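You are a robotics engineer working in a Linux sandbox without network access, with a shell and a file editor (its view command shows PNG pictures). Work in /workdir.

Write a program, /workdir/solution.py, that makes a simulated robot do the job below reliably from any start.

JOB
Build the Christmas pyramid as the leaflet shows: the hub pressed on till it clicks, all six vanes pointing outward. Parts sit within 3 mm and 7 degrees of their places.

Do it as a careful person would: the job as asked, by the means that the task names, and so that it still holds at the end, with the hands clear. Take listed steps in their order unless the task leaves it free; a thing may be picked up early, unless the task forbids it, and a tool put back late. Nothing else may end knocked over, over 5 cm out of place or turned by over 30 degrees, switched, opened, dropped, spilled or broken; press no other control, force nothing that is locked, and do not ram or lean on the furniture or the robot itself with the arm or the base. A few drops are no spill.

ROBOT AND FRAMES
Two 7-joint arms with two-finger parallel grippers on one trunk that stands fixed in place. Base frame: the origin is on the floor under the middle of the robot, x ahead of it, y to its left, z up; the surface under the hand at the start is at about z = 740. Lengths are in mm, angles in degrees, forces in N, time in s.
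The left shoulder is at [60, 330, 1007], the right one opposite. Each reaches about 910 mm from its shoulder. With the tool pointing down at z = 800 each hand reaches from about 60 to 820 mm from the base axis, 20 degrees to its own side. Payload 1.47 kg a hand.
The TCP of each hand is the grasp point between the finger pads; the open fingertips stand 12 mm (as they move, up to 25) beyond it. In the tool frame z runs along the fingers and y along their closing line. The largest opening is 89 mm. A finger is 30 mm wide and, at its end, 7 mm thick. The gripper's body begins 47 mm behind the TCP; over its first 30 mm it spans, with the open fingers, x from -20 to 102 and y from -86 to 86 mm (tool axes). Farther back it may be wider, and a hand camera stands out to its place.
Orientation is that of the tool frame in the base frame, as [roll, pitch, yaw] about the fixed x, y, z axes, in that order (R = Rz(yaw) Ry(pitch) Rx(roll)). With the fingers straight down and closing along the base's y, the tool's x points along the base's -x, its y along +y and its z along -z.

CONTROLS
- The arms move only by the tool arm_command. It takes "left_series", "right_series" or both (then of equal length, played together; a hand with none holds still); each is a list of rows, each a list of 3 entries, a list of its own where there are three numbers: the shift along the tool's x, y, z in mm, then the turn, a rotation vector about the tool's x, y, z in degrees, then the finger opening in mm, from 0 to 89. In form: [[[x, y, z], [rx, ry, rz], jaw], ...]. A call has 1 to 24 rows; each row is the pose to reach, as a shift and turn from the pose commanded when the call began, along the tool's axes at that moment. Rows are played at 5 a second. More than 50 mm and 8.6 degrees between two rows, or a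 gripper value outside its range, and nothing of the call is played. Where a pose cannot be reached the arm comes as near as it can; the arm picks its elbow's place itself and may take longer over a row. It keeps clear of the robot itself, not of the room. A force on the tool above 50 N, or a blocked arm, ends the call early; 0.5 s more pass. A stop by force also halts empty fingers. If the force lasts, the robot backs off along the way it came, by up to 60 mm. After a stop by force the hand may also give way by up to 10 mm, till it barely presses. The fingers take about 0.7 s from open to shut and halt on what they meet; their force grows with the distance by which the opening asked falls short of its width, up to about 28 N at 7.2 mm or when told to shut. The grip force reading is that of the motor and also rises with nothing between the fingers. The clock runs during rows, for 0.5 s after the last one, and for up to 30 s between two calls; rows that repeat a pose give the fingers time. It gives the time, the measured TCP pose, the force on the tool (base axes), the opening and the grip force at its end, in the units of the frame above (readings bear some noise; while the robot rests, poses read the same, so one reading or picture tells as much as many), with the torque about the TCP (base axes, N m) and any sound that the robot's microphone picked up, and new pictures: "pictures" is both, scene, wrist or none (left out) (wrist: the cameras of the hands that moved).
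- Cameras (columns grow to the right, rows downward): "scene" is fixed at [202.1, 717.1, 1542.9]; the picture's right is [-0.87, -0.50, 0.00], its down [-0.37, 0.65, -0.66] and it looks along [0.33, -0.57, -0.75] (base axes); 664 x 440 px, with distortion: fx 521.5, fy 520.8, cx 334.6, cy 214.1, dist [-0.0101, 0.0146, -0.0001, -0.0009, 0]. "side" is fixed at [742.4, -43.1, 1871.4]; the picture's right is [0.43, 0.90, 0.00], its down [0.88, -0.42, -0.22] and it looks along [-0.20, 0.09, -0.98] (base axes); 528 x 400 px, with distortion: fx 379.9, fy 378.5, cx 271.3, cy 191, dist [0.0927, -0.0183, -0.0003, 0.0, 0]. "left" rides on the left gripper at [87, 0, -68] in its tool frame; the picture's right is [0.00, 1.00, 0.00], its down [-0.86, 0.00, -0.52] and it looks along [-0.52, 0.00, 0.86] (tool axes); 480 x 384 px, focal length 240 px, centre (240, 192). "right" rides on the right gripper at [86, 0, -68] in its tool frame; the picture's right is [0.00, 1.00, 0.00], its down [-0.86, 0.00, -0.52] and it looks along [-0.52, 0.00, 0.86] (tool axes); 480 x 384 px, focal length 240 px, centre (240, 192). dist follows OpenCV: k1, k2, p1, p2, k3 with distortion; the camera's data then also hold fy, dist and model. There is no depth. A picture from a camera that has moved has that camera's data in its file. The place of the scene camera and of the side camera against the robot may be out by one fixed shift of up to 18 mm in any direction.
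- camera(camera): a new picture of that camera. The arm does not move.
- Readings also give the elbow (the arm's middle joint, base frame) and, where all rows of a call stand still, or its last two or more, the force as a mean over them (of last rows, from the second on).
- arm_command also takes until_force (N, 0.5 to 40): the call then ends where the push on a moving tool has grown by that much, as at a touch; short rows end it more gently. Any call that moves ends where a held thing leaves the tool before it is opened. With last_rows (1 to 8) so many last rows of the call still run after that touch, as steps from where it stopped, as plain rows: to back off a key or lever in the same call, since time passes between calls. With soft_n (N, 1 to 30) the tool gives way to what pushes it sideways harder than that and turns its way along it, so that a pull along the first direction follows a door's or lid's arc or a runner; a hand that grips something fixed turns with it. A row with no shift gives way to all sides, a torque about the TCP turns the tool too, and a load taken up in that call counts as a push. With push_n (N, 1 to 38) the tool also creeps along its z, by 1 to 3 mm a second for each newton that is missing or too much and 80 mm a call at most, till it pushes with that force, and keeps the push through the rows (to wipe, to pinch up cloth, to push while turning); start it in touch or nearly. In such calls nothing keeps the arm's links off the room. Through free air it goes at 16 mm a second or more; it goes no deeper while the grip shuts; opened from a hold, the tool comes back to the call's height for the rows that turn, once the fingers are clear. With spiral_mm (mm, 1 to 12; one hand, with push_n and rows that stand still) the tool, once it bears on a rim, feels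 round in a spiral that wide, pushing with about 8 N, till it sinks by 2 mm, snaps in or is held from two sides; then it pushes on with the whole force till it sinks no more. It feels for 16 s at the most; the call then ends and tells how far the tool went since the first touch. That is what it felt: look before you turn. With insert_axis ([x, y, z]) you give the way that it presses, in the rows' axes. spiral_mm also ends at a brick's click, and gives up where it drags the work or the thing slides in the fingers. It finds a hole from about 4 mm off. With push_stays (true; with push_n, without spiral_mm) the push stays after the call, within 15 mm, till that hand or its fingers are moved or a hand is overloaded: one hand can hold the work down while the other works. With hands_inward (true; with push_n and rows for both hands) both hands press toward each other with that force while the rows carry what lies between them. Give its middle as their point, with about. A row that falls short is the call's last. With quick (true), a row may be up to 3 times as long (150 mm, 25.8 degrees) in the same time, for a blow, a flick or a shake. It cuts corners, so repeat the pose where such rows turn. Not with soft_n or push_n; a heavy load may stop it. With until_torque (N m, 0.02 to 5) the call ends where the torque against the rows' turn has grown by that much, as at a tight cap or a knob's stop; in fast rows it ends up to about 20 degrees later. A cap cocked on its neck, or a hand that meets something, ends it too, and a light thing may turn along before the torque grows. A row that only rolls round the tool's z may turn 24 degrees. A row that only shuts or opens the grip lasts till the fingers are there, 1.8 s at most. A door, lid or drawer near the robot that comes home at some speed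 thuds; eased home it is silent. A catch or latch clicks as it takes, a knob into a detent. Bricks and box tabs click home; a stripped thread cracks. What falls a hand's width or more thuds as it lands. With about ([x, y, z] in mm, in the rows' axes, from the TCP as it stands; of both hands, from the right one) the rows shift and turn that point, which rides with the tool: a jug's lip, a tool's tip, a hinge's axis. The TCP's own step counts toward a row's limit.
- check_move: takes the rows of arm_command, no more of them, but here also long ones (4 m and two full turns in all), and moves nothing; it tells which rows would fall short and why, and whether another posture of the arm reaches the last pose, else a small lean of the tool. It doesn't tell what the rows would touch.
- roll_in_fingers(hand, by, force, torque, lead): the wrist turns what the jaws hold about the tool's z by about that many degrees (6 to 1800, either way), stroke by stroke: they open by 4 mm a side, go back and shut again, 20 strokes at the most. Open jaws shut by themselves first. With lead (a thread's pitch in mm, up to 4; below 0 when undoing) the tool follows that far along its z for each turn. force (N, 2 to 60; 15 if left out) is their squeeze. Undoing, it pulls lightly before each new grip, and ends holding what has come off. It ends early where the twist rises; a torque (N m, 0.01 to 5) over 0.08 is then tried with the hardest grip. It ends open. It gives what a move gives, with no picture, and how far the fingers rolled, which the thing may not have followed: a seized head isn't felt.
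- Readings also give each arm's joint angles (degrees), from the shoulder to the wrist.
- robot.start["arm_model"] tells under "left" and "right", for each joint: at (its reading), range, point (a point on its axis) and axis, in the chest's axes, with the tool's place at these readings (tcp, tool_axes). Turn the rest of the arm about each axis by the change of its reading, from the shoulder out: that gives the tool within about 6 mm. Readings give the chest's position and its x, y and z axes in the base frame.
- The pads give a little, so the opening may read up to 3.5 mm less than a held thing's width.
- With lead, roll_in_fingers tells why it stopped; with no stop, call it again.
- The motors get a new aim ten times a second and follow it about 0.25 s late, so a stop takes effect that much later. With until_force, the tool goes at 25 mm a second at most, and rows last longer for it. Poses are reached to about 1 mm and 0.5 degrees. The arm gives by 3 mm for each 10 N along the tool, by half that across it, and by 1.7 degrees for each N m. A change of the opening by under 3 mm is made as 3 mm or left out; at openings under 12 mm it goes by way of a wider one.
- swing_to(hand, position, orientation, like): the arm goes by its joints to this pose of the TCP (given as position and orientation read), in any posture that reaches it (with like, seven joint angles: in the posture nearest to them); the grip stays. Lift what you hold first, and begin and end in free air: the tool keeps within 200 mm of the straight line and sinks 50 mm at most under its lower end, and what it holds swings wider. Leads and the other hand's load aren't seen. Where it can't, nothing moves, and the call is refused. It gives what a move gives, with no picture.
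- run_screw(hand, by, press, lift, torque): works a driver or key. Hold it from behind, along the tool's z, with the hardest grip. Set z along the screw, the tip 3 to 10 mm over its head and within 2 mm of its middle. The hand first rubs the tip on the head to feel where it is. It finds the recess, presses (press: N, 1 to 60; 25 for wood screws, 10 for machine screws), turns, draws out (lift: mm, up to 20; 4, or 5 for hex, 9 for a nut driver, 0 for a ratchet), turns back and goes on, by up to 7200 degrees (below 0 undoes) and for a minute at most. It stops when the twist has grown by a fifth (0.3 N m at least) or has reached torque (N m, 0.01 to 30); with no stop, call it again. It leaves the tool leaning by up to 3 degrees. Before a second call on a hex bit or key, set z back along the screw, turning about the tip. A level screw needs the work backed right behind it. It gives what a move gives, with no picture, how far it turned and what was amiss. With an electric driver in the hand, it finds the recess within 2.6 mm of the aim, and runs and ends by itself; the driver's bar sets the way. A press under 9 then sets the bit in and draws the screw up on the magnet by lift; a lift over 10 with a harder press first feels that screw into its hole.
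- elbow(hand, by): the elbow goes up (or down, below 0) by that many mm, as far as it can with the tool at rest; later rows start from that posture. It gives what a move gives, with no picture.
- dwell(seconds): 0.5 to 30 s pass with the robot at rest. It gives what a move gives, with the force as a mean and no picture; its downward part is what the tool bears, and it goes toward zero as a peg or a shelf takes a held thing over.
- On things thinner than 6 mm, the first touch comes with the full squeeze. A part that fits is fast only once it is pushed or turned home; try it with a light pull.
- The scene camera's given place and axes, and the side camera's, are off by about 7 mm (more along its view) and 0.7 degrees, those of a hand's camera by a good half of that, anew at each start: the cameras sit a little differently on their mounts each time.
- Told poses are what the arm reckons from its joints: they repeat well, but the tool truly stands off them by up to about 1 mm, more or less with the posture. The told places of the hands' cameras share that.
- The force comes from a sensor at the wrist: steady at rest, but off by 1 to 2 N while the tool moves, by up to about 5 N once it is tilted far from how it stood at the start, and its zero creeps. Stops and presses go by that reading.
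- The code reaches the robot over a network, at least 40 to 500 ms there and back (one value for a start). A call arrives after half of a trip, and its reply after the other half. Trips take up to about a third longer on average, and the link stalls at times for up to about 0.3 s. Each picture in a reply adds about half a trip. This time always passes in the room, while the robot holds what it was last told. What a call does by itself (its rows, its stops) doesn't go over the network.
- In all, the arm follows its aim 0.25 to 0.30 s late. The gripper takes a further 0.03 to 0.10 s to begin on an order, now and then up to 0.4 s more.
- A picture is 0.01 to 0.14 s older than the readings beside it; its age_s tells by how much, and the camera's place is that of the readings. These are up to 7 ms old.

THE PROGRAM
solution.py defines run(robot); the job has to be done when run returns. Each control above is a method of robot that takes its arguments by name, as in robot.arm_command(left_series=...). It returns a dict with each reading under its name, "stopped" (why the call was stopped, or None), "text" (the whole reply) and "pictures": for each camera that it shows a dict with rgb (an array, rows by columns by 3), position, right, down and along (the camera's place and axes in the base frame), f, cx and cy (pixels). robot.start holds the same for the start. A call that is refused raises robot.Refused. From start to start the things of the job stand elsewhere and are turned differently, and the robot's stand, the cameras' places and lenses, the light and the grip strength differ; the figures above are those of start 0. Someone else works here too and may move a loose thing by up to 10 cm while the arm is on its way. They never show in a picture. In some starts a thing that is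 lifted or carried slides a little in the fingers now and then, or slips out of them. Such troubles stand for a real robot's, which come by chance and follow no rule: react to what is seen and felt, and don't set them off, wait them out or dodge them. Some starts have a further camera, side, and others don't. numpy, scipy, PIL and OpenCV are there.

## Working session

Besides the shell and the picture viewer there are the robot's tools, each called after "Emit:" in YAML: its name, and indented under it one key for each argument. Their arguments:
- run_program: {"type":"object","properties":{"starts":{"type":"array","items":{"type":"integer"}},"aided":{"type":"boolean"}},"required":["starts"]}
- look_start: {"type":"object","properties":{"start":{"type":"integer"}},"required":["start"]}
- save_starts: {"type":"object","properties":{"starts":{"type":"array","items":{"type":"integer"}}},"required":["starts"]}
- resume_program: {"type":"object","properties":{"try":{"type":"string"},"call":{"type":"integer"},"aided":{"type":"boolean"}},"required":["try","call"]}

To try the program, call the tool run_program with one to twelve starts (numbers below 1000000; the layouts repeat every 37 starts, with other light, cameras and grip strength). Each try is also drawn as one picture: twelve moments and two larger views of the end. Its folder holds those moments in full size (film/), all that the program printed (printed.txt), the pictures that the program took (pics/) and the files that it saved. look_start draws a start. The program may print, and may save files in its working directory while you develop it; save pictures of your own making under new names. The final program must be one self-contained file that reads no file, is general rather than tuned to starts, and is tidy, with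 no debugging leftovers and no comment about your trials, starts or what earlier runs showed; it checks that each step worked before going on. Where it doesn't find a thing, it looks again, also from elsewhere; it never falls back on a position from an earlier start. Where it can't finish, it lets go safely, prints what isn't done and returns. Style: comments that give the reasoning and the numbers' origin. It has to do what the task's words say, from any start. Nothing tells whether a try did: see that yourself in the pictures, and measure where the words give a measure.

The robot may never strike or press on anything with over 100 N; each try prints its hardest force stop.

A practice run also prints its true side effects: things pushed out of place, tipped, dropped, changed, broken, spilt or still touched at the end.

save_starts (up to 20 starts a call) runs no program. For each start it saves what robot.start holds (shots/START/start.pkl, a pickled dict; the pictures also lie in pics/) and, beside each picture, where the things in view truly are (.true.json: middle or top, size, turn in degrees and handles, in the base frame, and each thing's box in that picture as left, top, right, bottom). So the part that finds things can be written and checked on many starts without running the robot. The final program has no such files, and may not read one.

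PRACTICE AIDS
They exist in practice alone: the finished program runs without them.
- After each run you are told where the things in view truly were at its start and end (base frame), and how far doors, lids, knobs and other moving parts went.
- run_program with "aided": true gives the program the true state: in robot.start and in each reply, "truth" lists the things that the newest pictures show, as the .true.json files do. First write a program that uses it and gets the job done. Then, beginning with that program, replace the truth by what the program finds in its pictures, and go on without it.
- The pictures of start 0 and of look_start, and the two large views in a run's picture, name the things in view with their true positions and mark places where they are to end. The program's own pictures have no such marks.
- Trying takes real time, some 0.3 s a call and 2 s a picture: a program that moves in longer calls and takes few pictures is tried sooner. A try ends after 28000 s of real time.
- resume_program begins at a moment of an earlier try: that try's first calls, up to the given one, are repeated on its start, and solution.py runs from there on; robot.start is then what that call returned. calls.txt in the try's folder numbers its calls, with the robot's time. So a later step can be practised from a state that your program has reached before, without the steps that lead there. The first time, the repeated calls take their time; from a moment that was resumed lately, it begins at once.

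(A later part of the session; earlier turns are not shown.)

```bash
cd /workdir && cat src/p3_vision.py
```

```text
# ---------------------------------------------------------------------------------------------
# Pictures
# ---------------------------------------------------------------------------------------------

def ramp(value, zero, one):
    return np.clip((value - zero) / (one - zero), 0, 1)


def sample(image, uv, border=cv2.BORDER_REPLICATE):
    """The image between its pixels. A pixel's middle is at its index plus a half."""
    flat = (uv.reshape(-1, uv.shape[-2], 2) - 0.5).astype(np.float32)
    out = cv2.remap(image, flat, None, cv2.INTER_LINEAR, borderMode=border)
    return out.reshape(uv.shape[:-1] + image.shape[2:])


class View:
    """One picture, its camera's pose, and the grippers that may hide things in it."""

    def __init__(self, picture, tool, mount, screens, cloth):
        self.rgb = cv2.GaussianBlur(picture['rgb'].astype(np.float32), (0, 0), 0.6)
        self.size = np.array(self.rgb.shape[1::-1])
        self.f, self.centre = picture['f'], np.array([picture['cx'], picture['cy']])
        self.tool, self.mount, self.screens, self.cloth = tool, mount, screens, cloth
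        self.maps = {}

    @property
    def camera(self):
        return self.tool @ self.mount.at

    @property
    def eye(self):
        return self.camera[:3, 3]

    def project(self, points):
        camera = self.camera
        local = (points - camera[:3, 3]) @ camera[:3, :3]
        depth = np.maximum(local[..., 2], 5.0)
        return local[..., :2] / depth[..., None] * self.f + self.centre, depth

    def rays(self, uv):
        flat = (np.asarray(uv, float) - self.centre) / self.f
        return np.concatenate([flat, np.ones_like(flat[..., :1])], -1) @ self.camera[:3, :3].T

    def at_height(self, uv, z):
        rays = self.rays(uv)
        return self.eye + rays * (z - self.eye[2]) / np.minimum(rays[..., 2:], -1e-3)

    def shows(self, uv, border=4):
        return ((uv > border) & (uv < self.size - border)).all(-1)

    def may_show(self, shape, at):
        """Whether any of the ball round a shape lies within the picture's half diagonal of 52 degrees."""
        local = apply(inv(self.camera) @ at, shape.middle)
        return angle(local, Z) < 52 + np.degrees(np.arcsin(min(shape.radius / norm(local), 1)))

    def colour(self, which):
        if which not in self.maps:
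            self.maps[which] = colour_map(self.rgb, self.cloth, which)
        return self.maps[which]

    def mask(self, pieces, grow=0):
        """Which pixels the convex pieces cover, each given by its corners in the base frame."""
        covered = np.zeros(self.size[::-1], np.uint8)
        for corners in pieces:
            uv, depth = self.project(corners)
            if depth.max() > 10:
                cv2.fillConvexPoly(covered, cv2.convexHull((uv * 4 - 2).astype(np.int32)), 1, shift=2)
        return cv2.dilate(covered, np.ones((2 * grow + 1,) * 2, np.uint8)) > 0

    @cached_property
    def screened(self):
        """Which pixels the robot hides. The gripper's own housing fills the last 22 rows."""
        out = self.mask([apply(at, corners) for shape, at in self.screens for corners in shape.corners], 3)
        out[-22:] = True
        return out


def hidden(eye, points, screens):
    """Which of the points lie behind one of the (shape, pose) screens."""
    out = np.zeros(len(points), bool)
    if not len(points):
        return out
    rays = points - eye
    for shape, at in screens:
        to_middle = apply(at, shape.middle) - eye
        along = np.clip(rays @ to_middle / (rays ** 2).sum(1), 0, 1)
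        near = ~out & (norm(rays * along[:, None] - to_middle) < shape.radius)
        if near.any():
            back = inv(at)
            out[near] = (shape.entries(apply(back, eye), apply(back, points[near])) < 1).any(1)
    return out


def outline(view, shape, at, screens, spacing):
    """Samples of the shape's visible outline and hole rims, about `spacing` pixels apart.

    Gives their places on the shape, their outward normals in the picture, the colour inside of
    each, and the share of a full step that each stands for.
    """
    eye = apply(inv(at), view.eye)
    front = shape.planes[:, :3] @ eye + shape.planes[:, 3] > 0
    rim = front[shape.face_a] != front[shape.face_b]
    a, b, piece = shape.edge_a[rim], shape.edge_b[rim], shape.piece[rim]
    inner, colour = shape.centres[piece], shape.colours[piece]
    for hole in shape.holes:
        middle = hole.mean(0)
        if unit(np.cross(hole[0] - middle, hole[1] - middle)) @ unit(eye - middle) > 0.25:
            a, b = np.vstack([a, hole]), np.vstack([b, np.roll(hole, 1, 0)])
            inner = np.vstack([inner, np.tile(middle, (len(hole), 1))])
            colour = np.r_[colour, np.full(len(hole), HOLE)]
            piece = np.r_[piece, np.full(len(hole), -1)]
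    # A hole's rim is short but sharp, and it is what the parts go into, so it gets more samples.
    steps = norm(view.project(apply(at, a))[0] - view.project(apply(at, b))[0]) / spacing
    steps = np.minimum(steps * np.where(colour == HOLE, 2.5, 1), 200)
    count = np.ceil(steps).astype(int)
    edge = np.repeat(np.arange(len(a)), count)
    share = (np.arange(len(edge)) - np.repeat(np.cumsum(count) - count, count) + 0.5) / count[edge]
    points = a[edge] + share[:, None] * (b - a)[edge]
    outward = unit(np.cross(a - eye, b - eye))
    outward = (outward * np.sign(((a - inner) * outward).sum(1))[:, None])[edge]
    colour, piece, weight = colour[edge], piece[edge], steps[edge] / count[edge]
    uv, depth = view.project(apply(at, points))
    pixel = outward * (depth / view.f)[:, None]
    # No edge shows where a piece is hidden by another, or passes before one of its own colour.
    entries = shape.entries(eye, points + 0.7 * pixel)
    entries[piece[:, None] == np.arange(entries.shape[1])] = np.inf
    alike = shape.colours == colour[:, None]
    seen = view.shows(uv) & (depth > 20) & ~((entries < 0.995) | (alike & np.isfinite(entries))).any(1)
    for side in (3, -2):
        seen[seen] = ~hidden(view.eye, apply(at, (points + side * pixel)[seen]), screens)
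    normal = unit(outward @ at[:3, :3].T @ view.camera[:3, :2])
    return points[seen], normal[seen], colour[seen], weight[seen]


def find_edges(view, uv, normal, colour, reach):
    """Looks along each normal for steps of colour that fit the part; gives the best three."""
    offsets = np.arange(-reach - 2, reach + 2.01, 0.5)
    line = uv[:, None] + offsets[:, None] * normal[:, None]
    across = (normal[:, ::-1] * [1, -1])[:, None] * np.where(colour == HOLE, 0.5, 1.0)[:, None, None]
    rgb = sum(sample(view.rgb, line + side * across) for side in (-1, 0, 1)) / 3
    step = rgb[:, 2:] - rgb[:, :-2]
    size = norm(step)[:, 2:-2]
    level = norm(rgb)[:, 4:-4] + 40
    match = np.zeros(line.shape[:2])
    for which in np.unique(colour):
        if which not in (HOLE, STEEL):
            match[colour == which] = sample(view.colour(which), line[colour == which]) / 255
    inside, outside = match[:, :-8], match[:, 8:]
    fits = (0.1 + 0.9 * inside) * (1 - 0.6 * outside)
    brighter = step.sum(2)[:, 3:-3] > 0
    fits[colour == HOLE] = brighter[colour == HOLE]
    fits[colour == BLACK] *= brighter[colour == BLACK]
    fits[colour == STEEL] = 0.6
    before, here, after = size[:, :-2], size[:, 1:-1], size[:, 2:]
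    contrast = here / level
    worth = fits * ramp(contrast, 0.015, 0.07) * (1 + contrast) * ((here >= before) & (here > after))
    peak = offsets[4:-4] + 0.25 * (before - after) / np.minimum(before - 2 * here + after, -1e-6)
    best = np.argsort(-worth, 1)[:, :3]
    return np.take_along_axis(peak, best, 1), np.take_along_axis(worth, best, 1)


class Body:
    """A shape whose pose is to be measured, with how far off its guessed pose may be.

    `doubt` is along and about the axes of `joint` (mm, degrees), a pose in the body's own frame.
    """

    def __init__(self, shape, at, doubt, joint=None):
        self.shape, self.at = shape, at.copy()
        self.joint = pose(shape.middle) if joint is None else joint
        self.guess, self.doubt = at.copy(), np.asarray(doubt, float)
        self.support, self.length = 0.0, 0.0

    def strayed(self):
        move = inv(self.guess @ self.joint) @ self.at @ self.joint
        return np.r_[move[:3, 3], rotvec(move)]

    def nudge(self, step):
        self.at = squared(self.at @ self.joint @ pose(step[:3]) @ turn(step[3:]) @ inv(self.joint))

    def rates(self, points, directions):
        """How far points move along directions (both in the body's frame) for each unit of a nudge."""
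        directions = directions @ self.joint[:3, :3]
        return np.c_[directions, np.radians(np.cross(apply(inv(self.joint), points), directions))]

    def shape_in(self, view):
        return self.shape

    def unsure(self, point):
        """The largest standard error of a point of the body."""
        lever = self.rates(np.tile(point, (3, 1)), np.eye(3))
        return np.sqrt(np.linalg.eigvalsh(lever @ self.covariance @ lever.T)[-1])


def fit(views, bodies, screens=(), reaches=(8, 5, 3, 2), slack=0.05, spacing=4.0, mounts=()):
    """Moves the bodies till their outlines lie on the edges in the views.

    Each round looks for edges within a shorter reach (pixels) and solves a robust least squares
    problem. Every view after the first may shift by about `slack` mm, since two arms, or two
    postures of one, do not reckon quite alike. Leaves in each body the share of its outline that
    lies on edges (support), that outline's length in pixels, and its pose's covariance.
    `mounts` are bodies that stand for the hand cameras, if their places are to be measured too.
    """
    free = [*bodies, *mounts]
    first_shift = 6 * len(free)
    doubt = np.concatenate([body.doubt for body in free] + [np.repeat(np.r_[0.01, np.broadcast_to(slack, len(views))[1:]], 3)])
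    shifts = np.zeros((len(views), 3))
    for reach in reaches:
        found = []
        for (v, view), (k, body) in itertools.product(enumerate(views), enumerate(bodies)):
            moved = pose(shifts[v])
            at = moved @ body.at
            if not body.shape_in(view) or not view.may_show(body.shape, at):
                continue
            others = [(other.shape, moved @ other.at) for other in bodies if other is not body and other.shape_in(view)]
            points, normal, colour, weight = outline(view, body.shape_in(view), at, [*view.screens, *screens, *others], spacing)
            if not len(points):
                continue
            uv, depth = view.project(apply(at, points))
            # Pixels along the normal for each mm that the point moves, in the camera's axes.
            pull = np.c_[normal * view.f, -(normal * (uv - view.centre)).sum(1)] / depth[:, None]
            row = np.zeros((len(points), len(doubt)))
            row[:, 6 * k:6 * k + 6] = body.rates(points, pull @ view.camera[:3, :3].T @ at[:3, :3])
            row[:, first_shift + 3 * v:first_shift + 3 * v + 3] = pull @ view.camera[:3, :3].T
            if view.mount in mounts:
                m = 6 * free.index(view.mount)
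                row[:, m:m + 6] = -view.mount.rates(apply(inv(view.camera) @ at, points), pull)
            found.append((row, *find_edges(view, uv, normal, colour, reach), weight, np.full(len(points), k)))
        if not found:
            for body in bodies:
                body.support, body.length, body.covariance = 0.0, 0.0, np.diag(body.doubt ** 2)
            return bodies
        row, place, worth, weight, owner = map(np.concatenate, zip(*found))
        strayed = np.concatenate([body.strayed() for body in free] + [shifts.ravel()])
        step, every = np.zeros(len(doubt)), np.arange(len(row))
        for width in reach * np.array([0.8, 0.55, 0.4, 0.3, 0.25]):
            miss = place - (row @ step)[:, None]
            trust = worth / (1 + (miss / width) ** 2) ** 2
            best = trust.argmax(1)
            # Neighbouring samples err alike, so each counts as if it were good to 0.7 px only.
            weighted = row.T * (weight * np.minimum(trust[every, best], 1) / 0.7 ** 2)
            information = weighted @ row + np.diag(doubt ** -2.0)
            step = np.linalg.solve(information, weighted @ place[every, best] - strayed / doubt ** 2)
        for k, body in enumerate(free):
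            body.nudge(step[6 * k:6 * k + 6])
        shifts += step[first_shift:].reshape(-1, 3)
    on_edge = (ramp(worth, 0.08, 0.3) * ramp(np.abs(place - (row @ step)[:, None]), 1.4, 0.7)).max(1)
    covariance = np.linalg.inv(information)
    for k, body in enumerate(free):
        mine = weight * (owner == k)
        body.length = mine.sum() * spacing
        body.support = (mine * on_edge).sum() / max(mine.sum(), 1e-6)
        body.covariance = covariance[6 * k:6 * k + 6, 6 * k:6 * k + 6]
    return bodies


def cloth_colour(rgb):
    """The colour of the green table in a picture, or None where too little of it shows."""
    r, g, b = np.moveaxis(rgb[::3, ::3].astype(float) + 1, 2, 0)
    green = (g > 1.12 * r) & (g < 1.9 * r) & (g > 1.02 * b) & (g > 70)
    if green.mean() < 0.03:
        return None
    lit = green & (g >= np.percentile(g[green], 40))
    return np.array([np.median(channel[lit]) for channel in (r, g, b)])


def colour_map(rgb, cloth, which):
    """How well each pixel fits one of the kit's colours, from 0 to 255.

    Colours are taken as logarithmic ratios to the table's, which removes a camera's cast and gain.
    The bounds lie halfway between the ranges that the kit's colours take in light and in shade.
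    """
    r, light, b = np.moveaxis(np.log((rgb + 6) / (cloth + 6).astype(np.float32)), 2, 0)
    red, blue = r - light, b - light
    darkwood = ramp(blue + 1.15 * red, .40, .47)
    factors = {
        WOOD: lambda: (ramp(red, .14, .24), 1 - darkwood, ramp(blue, .04, -.01), ramp(blue, -.44, -.34), ramp(light, -.85, -.6)),
        BROWN: lambda: (ramp(red, .3, .42), ramp(red + .8 * blue, .72, .62), ramp(blue, -.42, -.32),
                        np.maximum(darkwood, ramp(light, -.6, -.8))),
        RED: lambda: (ramp(red + .8 * blue, .6, .8),),
        GREEN: lambda: (ramp(red, -.12, -.28),),
        WHITE: lambda: (ramp(red, .12, .18), ramp(red, .42, .35), ramp(blue, -.02, .03), ramp(blue, .23, .18), ramp(light, -.6, -.3)),
        BRASS: lambda: (ramp(blue, -.26, -.42), ramp(red, .1, .2)),
        BLACK: lambda: (ramp(light, -.7, -1.0), ramp(red, .0, .12)),
        CLOTH: lambda: (ramp(np.abs(red), .14, .07), ramp(np.abs(blue), .14, .07)),
    }
    return (255 * np.prod(factors[which](), 0)).astype(np.uint8)
```

```bash
cd /workdir && cat src/p4_arm.py src/p5_motion.py
```

```text
# ---------------------------------------------------------------------------------------------
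# Arms
# ---------------------------------------------------------------------------------------------

OPEN = 89.0  # the fingers' widest opening


def told_camera(picture):
    return frame(picture['position'], picture['down'], picture['along'])


def dot(a, b):
    return (a * b).sum(-1)


def wrap(degrees):
    return (degrees + 180) % 360 - 180


class Chain:
    """One arm's kinematics in the base frame. Each of its axes is square to the next."""

    def __init__(self, start, side):
        model = start['arm_model'][side]
        moved = pose(start['chest position'], np.transpose(start['chest axes']))
        self.axes, self.points = np.zeros((2, 7, 3))
        for j, (reading, axis, point) in enumerate(zip(model['at'], unit(model['axis']), np.array(model['point']))):
            self.axes[j], self.points[j] = moved[:3, :3] @ axis, apply(moved, point)
            moved = moved @ turn(-reading * axis, point)
        self.tool = moved @ pose(model['tcp'], np.transpose(model['tool_axes']))
        self.shoulder = self.points[0]
        # A margin of 10 degrees leaves room for the robot's own choice of elbow during rows. The
        # tighter bounds on the elbow and the wrist keep the arm from folding onto itself.
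        self.low, self.high = (np.array(model['range']) + [10, -10]).T
        self.low[5], self.high[[3, 5]] = -70, (160, 140)
        self.zero = self.angles(self.axes)
        self.last = np.arange(self.low[6], self.high[6] + 1, 5.0)
        self.back = np.array([inv(self.tool) @ turn(-a * self.axes[6], self.points[6]) for a in self.last])

    def angles(self, axes):
        """Each of the first six joints' angles, as the turn from the axis before to the axis after."""
        before = np.concatenate([np.broadcast_to(self.axes[1], axes[..., :1, :].shape), axes[..., :5, :]], -2)
        after = axes[..., 1:, :]
        return np.degrees(np.arctan2(dot(np.cross(before, after), axes[..., :6, :]), dot(before, after)))

    def forward(self, joints):
        """The tool's poses, and the points on the joints' axes, for rows of joint angles."""
        moved, points = np.tile(np.eye(4), (len(joints), 1, 1)), []
        for axis, point, degrees in zip(self.axes, self.points, np.transpose(joints)):
            points.append(moved[:, :3, :3] @ point + moved[:, :3, 3])
            step = np.tile(np.eye(4), (len(joints), 1, 1))
            step[:, :3, :3] = Rotation.from_rotvec(np.outer(degrees, axis), degrees=True).as_matrix()
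            step[:, :3, 3] = point - step[:, :3, :3] @ point
            moved = moved @ step
        return moved @ self.tool, np.stack(points, 1)

    def postures(self, tools):
        """All postures for the tool poses: whose each is, its joint angles, and how awkward it is.

        With the last joint's angle chosen, the wrist's place and axis are known. The distance from
        the shoulder gives the elbow's angle, and the arm's plane follows since the forearm is square
        to the wrist's axis. Vectors in the arm's plane are written as complex numbers.
        """
        last, back = self.last, self.back
        line = (tools[:, None, :3] @ (back @ np.r_[self.points[5], 1])[..., None])[..., 0] - self.shoulder
        wrist = (tools[:, None, :3, :3] @ (back[:, :3, :3] @ self.axes[5])[..., None])[..., 0]
        plane = self.axes[2] + 1j * np.cross(self.axes[3], self.axes[2])
        upper, fore = (self.points[3] - self.shoulder) @ plane, (self.points[5] - self.points[3]) @ plane
        # The last 8 mm of the reach are left unused: there the elbow is nearly straight.
        spare = abs(upper) + abs(fore) - 8 - norm(line)
        owner, which = np.nonzero((spare > 0) & (norm(line) > 150))
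        line, wrist, spare = line[owner, which], wrist[owner, which], spare[owner, which]
        bend = np.arccos((dot(line, line) - abs(upper) ** 2 - abs(fore) ** 2) / (2 * abs(upper * fore)))
        elbow = np.exp(1j * (np.angle(upper / fore) + bend))
        pointing = np.exp(-1j * np.angle(upper + fore * elbow))
        third, fifth = pointing, (self.axes[4] @ plane) * elbow * pointing
        line = unit(line)
        across = wrist - dot(wrist, line)[:, None] * line
        cosine = -fifth.real / fifth.imag * dot(wrist, line) / np.maximum(norm(across), 1e-9)
        found = []
        keep = np.flatnonzero(np.abs(cosine) < 1)
        line, across, cosine = line[keep], unit(across[keep]), cosine[keep, None]
        for way in (1, -1):
            side = cosine * across + way * np.sqrt(1 - cosine ** 2) * np.cross(line, across)
            upper_axis, fore_axis, arm = (c.real[:, None] * line + c.imag[:, None] * side
                                          for c in (third[keep], fifth[keep], upper * pointing[keep]))
            # The elbow belongs above the line from the shoulder to the wrist.
            raised = dot(unit(arm - dot(arm, line)[:, None] * line), unit(Z - line[:, 2:] * line))
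            for flip in (1, -1):
                axes = np.stack([np.broadcast_to(self.axes[0], line.shape),
                                 flip * unit(np.cross(self.axes[0], upper_axis)), upper_axis, np.cross(line, side),
                                 fore_axis, wrist[keep], tools[owner[keep], :3, :3] @ (self.axes[6] @ self.tool[:3, :3])], 1)
                joints = np.c_[wrap(self.angles(axes) - self.zero), last[which[keep]]]
                margin = np.minimum(joints - self.low, self.high - joints).min(1)
                awkward = (3 * (1 - raised) + (joints[:, 2] / 110) ** 2 + (joints[:, 4] / 130) ** 2
                           + ramp(margin, 25, 0) ** 2 + 1.5 * ramp(spare[keep], 40, 0) ** 2)
                good = (margin >= 0) & (raised > 0.1)
                found.append((owner[keep][good], joints[good], awkward[good]))
        return map(np.concatenate, zip(*found))

    def solve(self, tools, like, effort=1.0):
        """For each pose the best posture and its cost, which is infinite where there is none.

        Turning a joint 200 degrees away from `like` costs `effort`.
        """
        tools = np.reshape(tools, (-1, 4, 4))
        like = np.broadcast_to(like, (len(tools), 7))
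        best, costs = np.array(like), np.full(len(tools), np.inf)
        for first in range(0, len(tools), 500):
            owner, joints, cost = self.postures(tools[first:first + 500])
            owner = owner + first
            cost = cost + effort * norm(joints - like[owner]) / 200
            order = np.lexsort((cost, owner))
            order = order[np.unique(owner[order], return_index=True)[1]]
            best[owner[order]], costs[owner[order]] = joints[order], cost[order]
        return best, costs

    def balls(self, joints):
        """Balls (x, y, z, radius) that enclose the links; the last six enclose the gripper."""
        tools, points = self.forward(np.reshape(joints, (-1, 7)))
        shoulder, elbow, wrist = points[:, 0], points[:, 3], points[:, 5]
        balls = [(shoulder + share * (elbow - shoulder), 70) for share in (0.35, 0.7, 1)]
        balls += [(elbow + share * (wrist - elbow), 66) for share in (0.2, 0.4, 0.6, 0.8, 1)]
        balls += [(tools[:, :3] @ (*place, 1), radius) for place, radius in (
            ((0, 0, -255), 52), ((0, 0, -205), 48),
            ((0, 0, -160), 52), ((-8, 0, -105), 60), ((0, 42, -50), 48), ((0, -42, -50), 48), ((0, 0, -5), 50),
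            ((90, 0, -84), 30))]
        return np.stack([np.c_[centre, np.full(len(centre), radius)] for centre, radius in balls], 1)


class Mishap(Exception):
    """A step did not go as planned; the job goes on from whatever is then seen."""


class Arm:
    """One arm: its latest readings, its moves, and what it holds."""

    def __init__(self, robot, side):
        self.robot, self.side = robot, side
        self.chain = Chain(robot.start, side)
        self.cloth = np.full(3, 128.0)  # the table's colour in this hand's pictures
        self.jaw, self.settled = OPEN, True
        self.held, self.in_hand, self.hold = None, None, None  # the thing, its pose in the tool, and the plan for it
        self.read(robot.start)
        # The camera's told place on the hand is off by some 4 mm and 0.4 degrees, says the task.
        self.told_mount = inv(self.at) @ told_camera(robot.start['pictures'][side])
        self.mount = Body(None, self.told_mount, (5, 5, 5, 0.4, 0.4, 0.4), pose())

    def read(self, reply):
        side = self.side
        self.at = pose(reply[f'{side}_position'],
                       Rotation.from_euler('xyz', reply[f'{side}_orientation'], degrees=True).as_matrix())
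        self.joints = np.array(reply[f'{side}_joint angles'])
        self.width = reply[f'{side}_width']
        self.force = np.array(reply.get(f'{side}_mean force', reply[f'{side}_force']))
        self.stopped, self.text = reply['stopped'], reply['text']
        if self.held:
            self.held.at = self.at @ self.in_hand
        if self.stopped or 'sound' in self.text or 'click' in self.text: log('   !', self.side[0], 'touch' if 'as much as was asked' in str(self.stopped) else str(self.stopped)[:90], *[l[:90] for l in self.text.split('\n') if not l.startswith(('left', 'right', 'chest', 't:', 'stopped'))])

    def rows(self, poses, **options):
        """Plays the poses as rows. They count from the measured pose, so a steady lag cancels."""
        self.settle()
        steps = [inv(self.at) @ at for at in poses]
        series = [[step[:3, 3].tolist(), rotvec(step).tolist(), float(self.jaw)] for step in steps]
        self.read(self.robot.arm_command(**{f'{self.side}_series': series}, pictures='none', **options))

    def move(self, *goals, step=25.0, rest=1, **options):
        """Moves along straight lines through the goals, `step` mm a row; a stop ends the move."""
        poses, last = [], self.at
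        for goal in goals:
            distance, degrees = apart(last, goal)
            count = int(max(distance / step, degrees / 7)) + 1
            poses += [between(last, goal, (k + 1) / count) for k in range(count)]
            last = goal
        poses += [last] * rest
        for part in np.array_split(poses, (len(poses) + 23) // 24):
            self.rows(part, **options)
            if self.stopped:
                return

    def go_exactly(self, goal, **options):
        """Moves to a pose, and once more by what the readings say is left."""
        for _ in range(3):
            self.move(goal, **options)
            distance, degrees = apart(self.at, goal)
            if self.stopped or (distance < 0.25 and degrees < 0.25):
                break

    def shift(self, by, **options):
        self.move(pose(by) @ self.at, **options)

    def set_jaw(self, opening):
        self.jaw = opening
        self.rows([self.at] * 2)

    def swing(self, joints, goal=None):
        goal = self.chain.forward([joints])[0][0] if goal is None else goal
        self.read(self.robot.swing_to(
            hand=self.side, position=goal[:3, 3].tolist(), like=np.asarray(joints).tolist(),
            orientation=Rotation.from_matrix(goal[:3, :3]).as_euler('xyz', degrees=True).tolist()))
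        self.settled = False

    def settle(self):
        """A swing returns while the tool still has about a millimetre to go."""
        if not self.settled:
            self.read(self.robot.dwell(seconds=0.5))
        self.settled = True

    @property
    def emptied(self):
        """Whether the fingers have shut further than the part lets them."""
        return self.width < 0.35 * self.hold.grip.width

    def screens(self, tool=None):
        opening = round(self.width)
        return [(shape, self.at if tool is None else tool) for shape in (pads(opening), links(opening))]


# ---------------------------------------------------------------------------------------------
# Keeping clear
# ---------------------------------------------------------------------------------------------

ROOMY = 20.0  # gaps beyond this are not told apart
ARMS_APART = 25.0  # least gap between the balls of the two arms


class Obstacles:
    """Some things as they stand now, with the table, and the wall behind it at x = `wall`."""

    def __init__(self, things, wall, lowest=TABLE):
        self.wall, self.lowest = wall, lowest
        self.points = np.vstack([apply(thing.at, thing.shape.skin) for thing in things] + [np.zeros((1, 3))])
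        self.columns = self.points.T.copy()
        self.slabs = [(bare_slab(thing.kind), thing.at) for thing in things if thing.kind in SLABS]

    @cached_property
    def tree(self):
        return cKDTree(self.points)

    def around(self, point):
        """Leaves the gripper's checks to the points within its length of a place, which is quicker."""
        self.columns = self.points[norm(self.points - point) < 290].T.copy()
        return self

    def flat_gaps(self, points):
        """Each point's distance from the table, the wall, and the faces of the large things."""
        columns = points.reshape(-1, 3).T
        gaps = np.minimum(columns[2] - self.lowest, self.wall - columns[0])
        for shape, at in self.slabs:
            local, near = shape.near(at, columns, ROOMY)
            if len(local):
                gaps[near] = np.minimum(gaps[near], shape.gaps(local)[:, 0])
        return gaps.reshape(points.shape[:-1])

    def hand_gap(self, tool, opening, enough=ROOMY):
        """How far the gripper is from everything. Its body counts as 4 mm larger than its fingers."""
        shape, (corners, extra) = half_hand(round(opening)), hand_corners(round(opening))
        gap = min((self.flat_gaps(apply(tool, corners)) - extra).min(), enough)
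        local = shape.near(tool, self.columns, gap + 4, mirrored=True)[0]
        if len(local):
            gap = min(gap, (shape.gaps(local).min(1) - 4 * ramp(fingertip(opening) - local[:, 2], 25, 60)).min())
        return gap

    def ball_gaps(self, balls):
        near = self.tree.query(balls[..., :3], distance_upper_bound=balls[..., 3].max() + ROOMY)[0]
        return np.minimum(np.minimum(near, self.flat_gaps(balls[..., :3])) - balls[..., 3], ROOMY)

    def load_gap(self, thing, at):
        points = apply(at, thing.shape.skin[::3])
        return min(self.tree.query(points, distance_upper_bound=ROOMY)[0].min(), self.flat_gaps(points).min())


@lru_cache(maxsize=None)
def bare_slab(kind):
    return Shape([(SHAPES[kind].corners[0], WOOD)])


def arm_gaps(balls, others):
    """The gap between each posture's balls and the other arm's."""
    others = others.reshape(-1, 4)
    return (norm(balls[:, :, None, :3] - others[:, :3]) - balls[:, :, None, 3] - others[:, 3]).min((1, 2))


def at_trunk(balls):
    """Whether a wrist or hand is at the trunk, which lies behind x = 130 and up to 150 mm over the shoulders."""
    return ((balls[:, 6:, 0] - balls[:, 6:, 3] < 130) & (balls[:, 6:, 2] - balls[:, 6:, 3] < 1160)).any(1)


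class Mover:
    """Both arms among the things: it finds clear ways for them, and places to look from."""

    def __init__(self, robot):
        self.robot = robot
        self.arms = [Arm(robot, side) for side in ('left', 'right')]
        self.things = []
        # Until the table has been seen, the hands stay over the tallest part and before the leaflet.
        self.wall, self.lowest = 800.0, TABLE + 210

    def other(self, arm):
        return self.arms[arm is self.arms[0]]

    def obstacles(self, *without):
        held = [arm.held for arm in self.arms]
        return Obstacles([thing for thing in self.things if thing not in (*without, *held)], self.wall, self.lowest)

    def gaps_along(self, arm, tools, balls, obstacles):
        """The least gap of the arm, its hand and its load at each step of a way."""
        rough = obstacles.ball_gaps(balls)
        gaps = rough[:, :-6].min(1) + 8  # the balls are some 8 mm larger than the links
        for k, tool in enumerate(tools):
            if rough[k, -6:].min() < ROOMY:
                gaps[k] = min(gaps[k], obstacles.hand_gap(tool, arm.width))
            if arm.held:
                gaps[k] = min(gaps[k], obstacles.load_gap(arm.held, tool @ arm.in_hand))
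        return gaps

    def swing_is_clear(self, arm, first, last, obstacles, tight):
        """Whether the arm may go from one posture to the other with all joints turning evenly.

        It keeps 15 mm off everything, but for the ends listed as `tight`; from there the gap has to open.
        """
        way = np.linspace(first, last, int(np.abs(last - first) @ (1, 1, 1, 1, .5, .5, .3) / 2.5) + 2)
        tools, balls = arm.chain.forward(way)[0], arm.chain.balls(way)
        others = self.other(arm).chain.balls(self.other(arm).joints)
        apart_by = arm_gaps(balls, others)
        if apart_by.min() < min(ARMS_APART, apart_by[0] - 1) or at_trunk(balls)[1:].any():
            return False
        if tools[:, 2, 3].min() < tools[[0, -1], 2, 3].min() - 35:  # swing_to allows 50
            return False
        gaps = self.gaps_along(arm, tools, balls, obstacles)
        needed = np.full(len(way), 15.0)
        for end in tight:
            far = norm(tools[:, :3, 3] - tools[end, :3, 3])
            needed = np.min([needed, gaps[end] - 2.5 + 0.6 * far, max(gaps[end] - 2.5, 1) + 0.08 * far], 0)
        return (gaps >= needed).all()

    def home(self, arm):
        """A posture high over the arm's own side, out of the other's way."""
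        side = np.sign(arm.chain.shoulder[1])
        return arm.chain.solve(frame((400, 470 * side, 1130), heading(90 + 20 * side), 0.25 * X - Z) @ turn(180 * Z),
                               np.zeros(7))[0][0]

    def route(self, arm, goal, obstacles, refused):
        """Postures that lead to the goal: straight there, or by way of higher ones at either end."""
        def raised(joints):
            tool = arm.chain.forward([joints])[0][0]
            inward = unit((arm.chain.shoulder - tool[:3, 3]) * (1, 1, 0))
            shifts = [up * Z + back * inward for up, back in ((60, 0), (130, 15), (220, 50), (300, 110))]
            shifts += [-70 * tool[:3, 2], 50 * Z - 110 * tool[:3, 2]]
            found, costs = arm.chain.solve([pose(shift) @ tool for shift in shifts], joints, effort=8)
            # Where the arm is stretched too far to go straight up, it can still be lifted at the shoulder.
            lifted = joints - np.outer((9, 20), np.eye(7)[1])
            return [*found[np.isfinite(costs)], *lifted[lifted[:, 1] > arm.chain.low[1]]]

        def clear(first, last):
            leg, tight = [nodes[first], nodes[last]], [0] * (first == 0) + [-1] * (last == 1)
            return all(np.abs(leg - other).max() > 3 for other in refused) and self.swing_is_clear(arm, *leg, obstacles, tight)

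        nodes = [arm.joints, goal, *raised(arm.joints), *raised(goal), self.home(arm)]
        nodes += raised((arm.joints + goal) / 2)
        # Best first; a leg is only checked once it lies on the quickest way that is left.
        queue, reached = [(0.0, 0.0, [0])], set()
        while queue:
            _, spent, way = heapq.heappop(queue)
            here = way[-1]
            if here in reached or (here and not clear(way[-2], here)):
                continue
            if here == 1:
                return [nodes[k] for k in way[1:]]
            reached.add(here)
            for k in set(range(len(nodes))) - reached:
                more = spent + 60 + np.abs(nodes[k] - nodes[here]).max()
                heapq.heappush(queue, (more + (k != 1) * (60 + np.abs(nodes[k] - goal).max()), more, way + [k]))
        return None

    def go(self, arm, joints, goal=None):
        """Takes the arm to a posture, by another way if the robot refuses one. Tells whether it got there."""
        obstacles, refused = self.obstacles(), []
        for _ in range(3):
            way = self.route(arm, joints, obstacles, refused)
            if way is None:
                break
            try:
                for leg in way:
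                    self.sweep(arm, leg, goal if leg is way[-1] else None)
                return True
            except self.robot.Refused:
                log('  refused', arm.side, np.round(arm.joints), np.round(leg))
                refused.append(np.array([arm.joints, leg]))
        return False

    @staticmethod
    def sweep(arm, joints, goal):
        """One leg of a way. swing_to keeps within 200 mm of the straight line, so a wide arc is taken in parts."""
        arc = arm.chain.forward(np.linspace(arm.joints, joints, 9))[0][:, :3, 3]
        parts = 1 + int(norm(arc - np.linspace(arc[0], arc[-1], 9)).max() / 140)
        for k, step in enumerate(np.linspace(arm.joints, joints, parts + 1)[1:]):
            arm.swing(step, goal if k == parts - 1 else None)
            if arm.stopped:
                raise Mishap(f'the {arm.side} arm was stopped on its way: {arm.stopped}')

    def travel(self, arm, joints, goal=None, others_yield=True):
        """As go; the other arm makes way if it has to."""
        if not (self.go(arm, joints, goal) or (others_yield and self.park(self.other(arm)) and self.go(arm, joints, goal))):
            raise Mishap(f'the {arm.side} arm finds no clear way')

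    def park(self, arm):
        """Sends the arm home. Tells whether it moved."""
        home = self.home(arm)
        return np.abs(arm.joints - home).max() > 10 and self.go(arm, home)

    def make_room(self, arm, postures):
        other = self.other(arm)
        if arm_gaps(arm.chain.balls(postures), other.chain.balls(other.joints)).min() < ARMS_APART + 10:
            self.park(other)

    def screens_of_other(self, arm):
        other = self.other(arm)
        links_ = [(ball(radius - 10), pose(centre)) for *centre, radius in other.chain.balls(other.joints)[0, 2:-6]]
        return [*other.screens(), (HOUSING, other.at), *links_]

    def view_of(self, arm, picture):
        cloth = cloth_colour(picture['rgb'])
        arm.cloth = arm.cloth if cloth is None else cloth
        tool = told_camera(picture) @ inv(arm.told_mount)
        return View(picture, tool, arm.mount, [*arm.screens(tool), *self.screens_of_other(arm)], arm.cloth)

    def snap(self, arm):
        arm.settle()
        return self.view_of(arm, self.robot.camera(camera=arm.side)['pictures'][arm.side])

    def viewpoints(self, arm, eyes, target, costs, sights=None, keep_off=(), screens=(), hand_side=(0, 0, 0)):
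        """Yields postures that look at the target from one of the eyes, the best first.

        `costs` rates the eyes. `sights` are points that neither the things nor the `screens` should
        hide; `keep_off` are more postures of the other arm to stay clear of; `hand_side` is where
        the gripper had best be.
        """
        other, obstacles = self.other(arm), self.obstacles()
        rolls = np.arange(-180, 180, 45)
        # The gripper shows at the picture's lower edge, so the camera aims 5 degrees under the target.
        tools = np.array([frame(eye, Z + 0.01 * X, target - eye) @ turn(roll * Z) @ turn(-5 * X) @ inv(arm.mount.at)
                          for eye in eyes for roll in rolls])
        joints, total = arm.chain.solve(tools, arm.joints)
        total = total + np.repeat(costs, len(rolls)) + tools[:, :3, 0] @ hand_side
        others = other.chain.balls([other.joints, *keep_off])
        screens = [*screens, *screens_of(self.things), *self.screens_of_other(arm)]
        blocked, queue = {}, [(cost, False, k) for k, cost in enumerate(total) if np.isfinite(cost)]
        heapq.heapify(queue)
        while queue:
            cost, rated, k = heapq.heappop(queue)
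            eye = k // len(rolls)
            if not rated:
                if eye not in blocked:
                    blocked[eye] = 0 if sights is None else hidden(eyes[eye], sights + 8 * unit(eyes[eye] - sights), screens).mean()
                heapq.heappush(queue, (cost + 5 * blocked[eye], True, k))
                continue
            balls = arm.chain.balls(joints[k])
            if (arm_gaps(balls, others)[0] > ARMS_APART + 5
                    and self.gaps_along(arm, tools[k:k + 1], balls, obstacles)[0] > 16):
                yield cost, joints[k], tools[k]

    def look_from(self, arm, eyes, target, costs, **wishes):
        """A picture from the best viewpoint that the arm can get to, or None."""
        for _, joints, tool in itertools.islice(self.viewpoints(arm, eyes, target, costs, **wishes), 6):
            if self.go(arm, joints, tool):
                return self.snap(arm)
        return None
```

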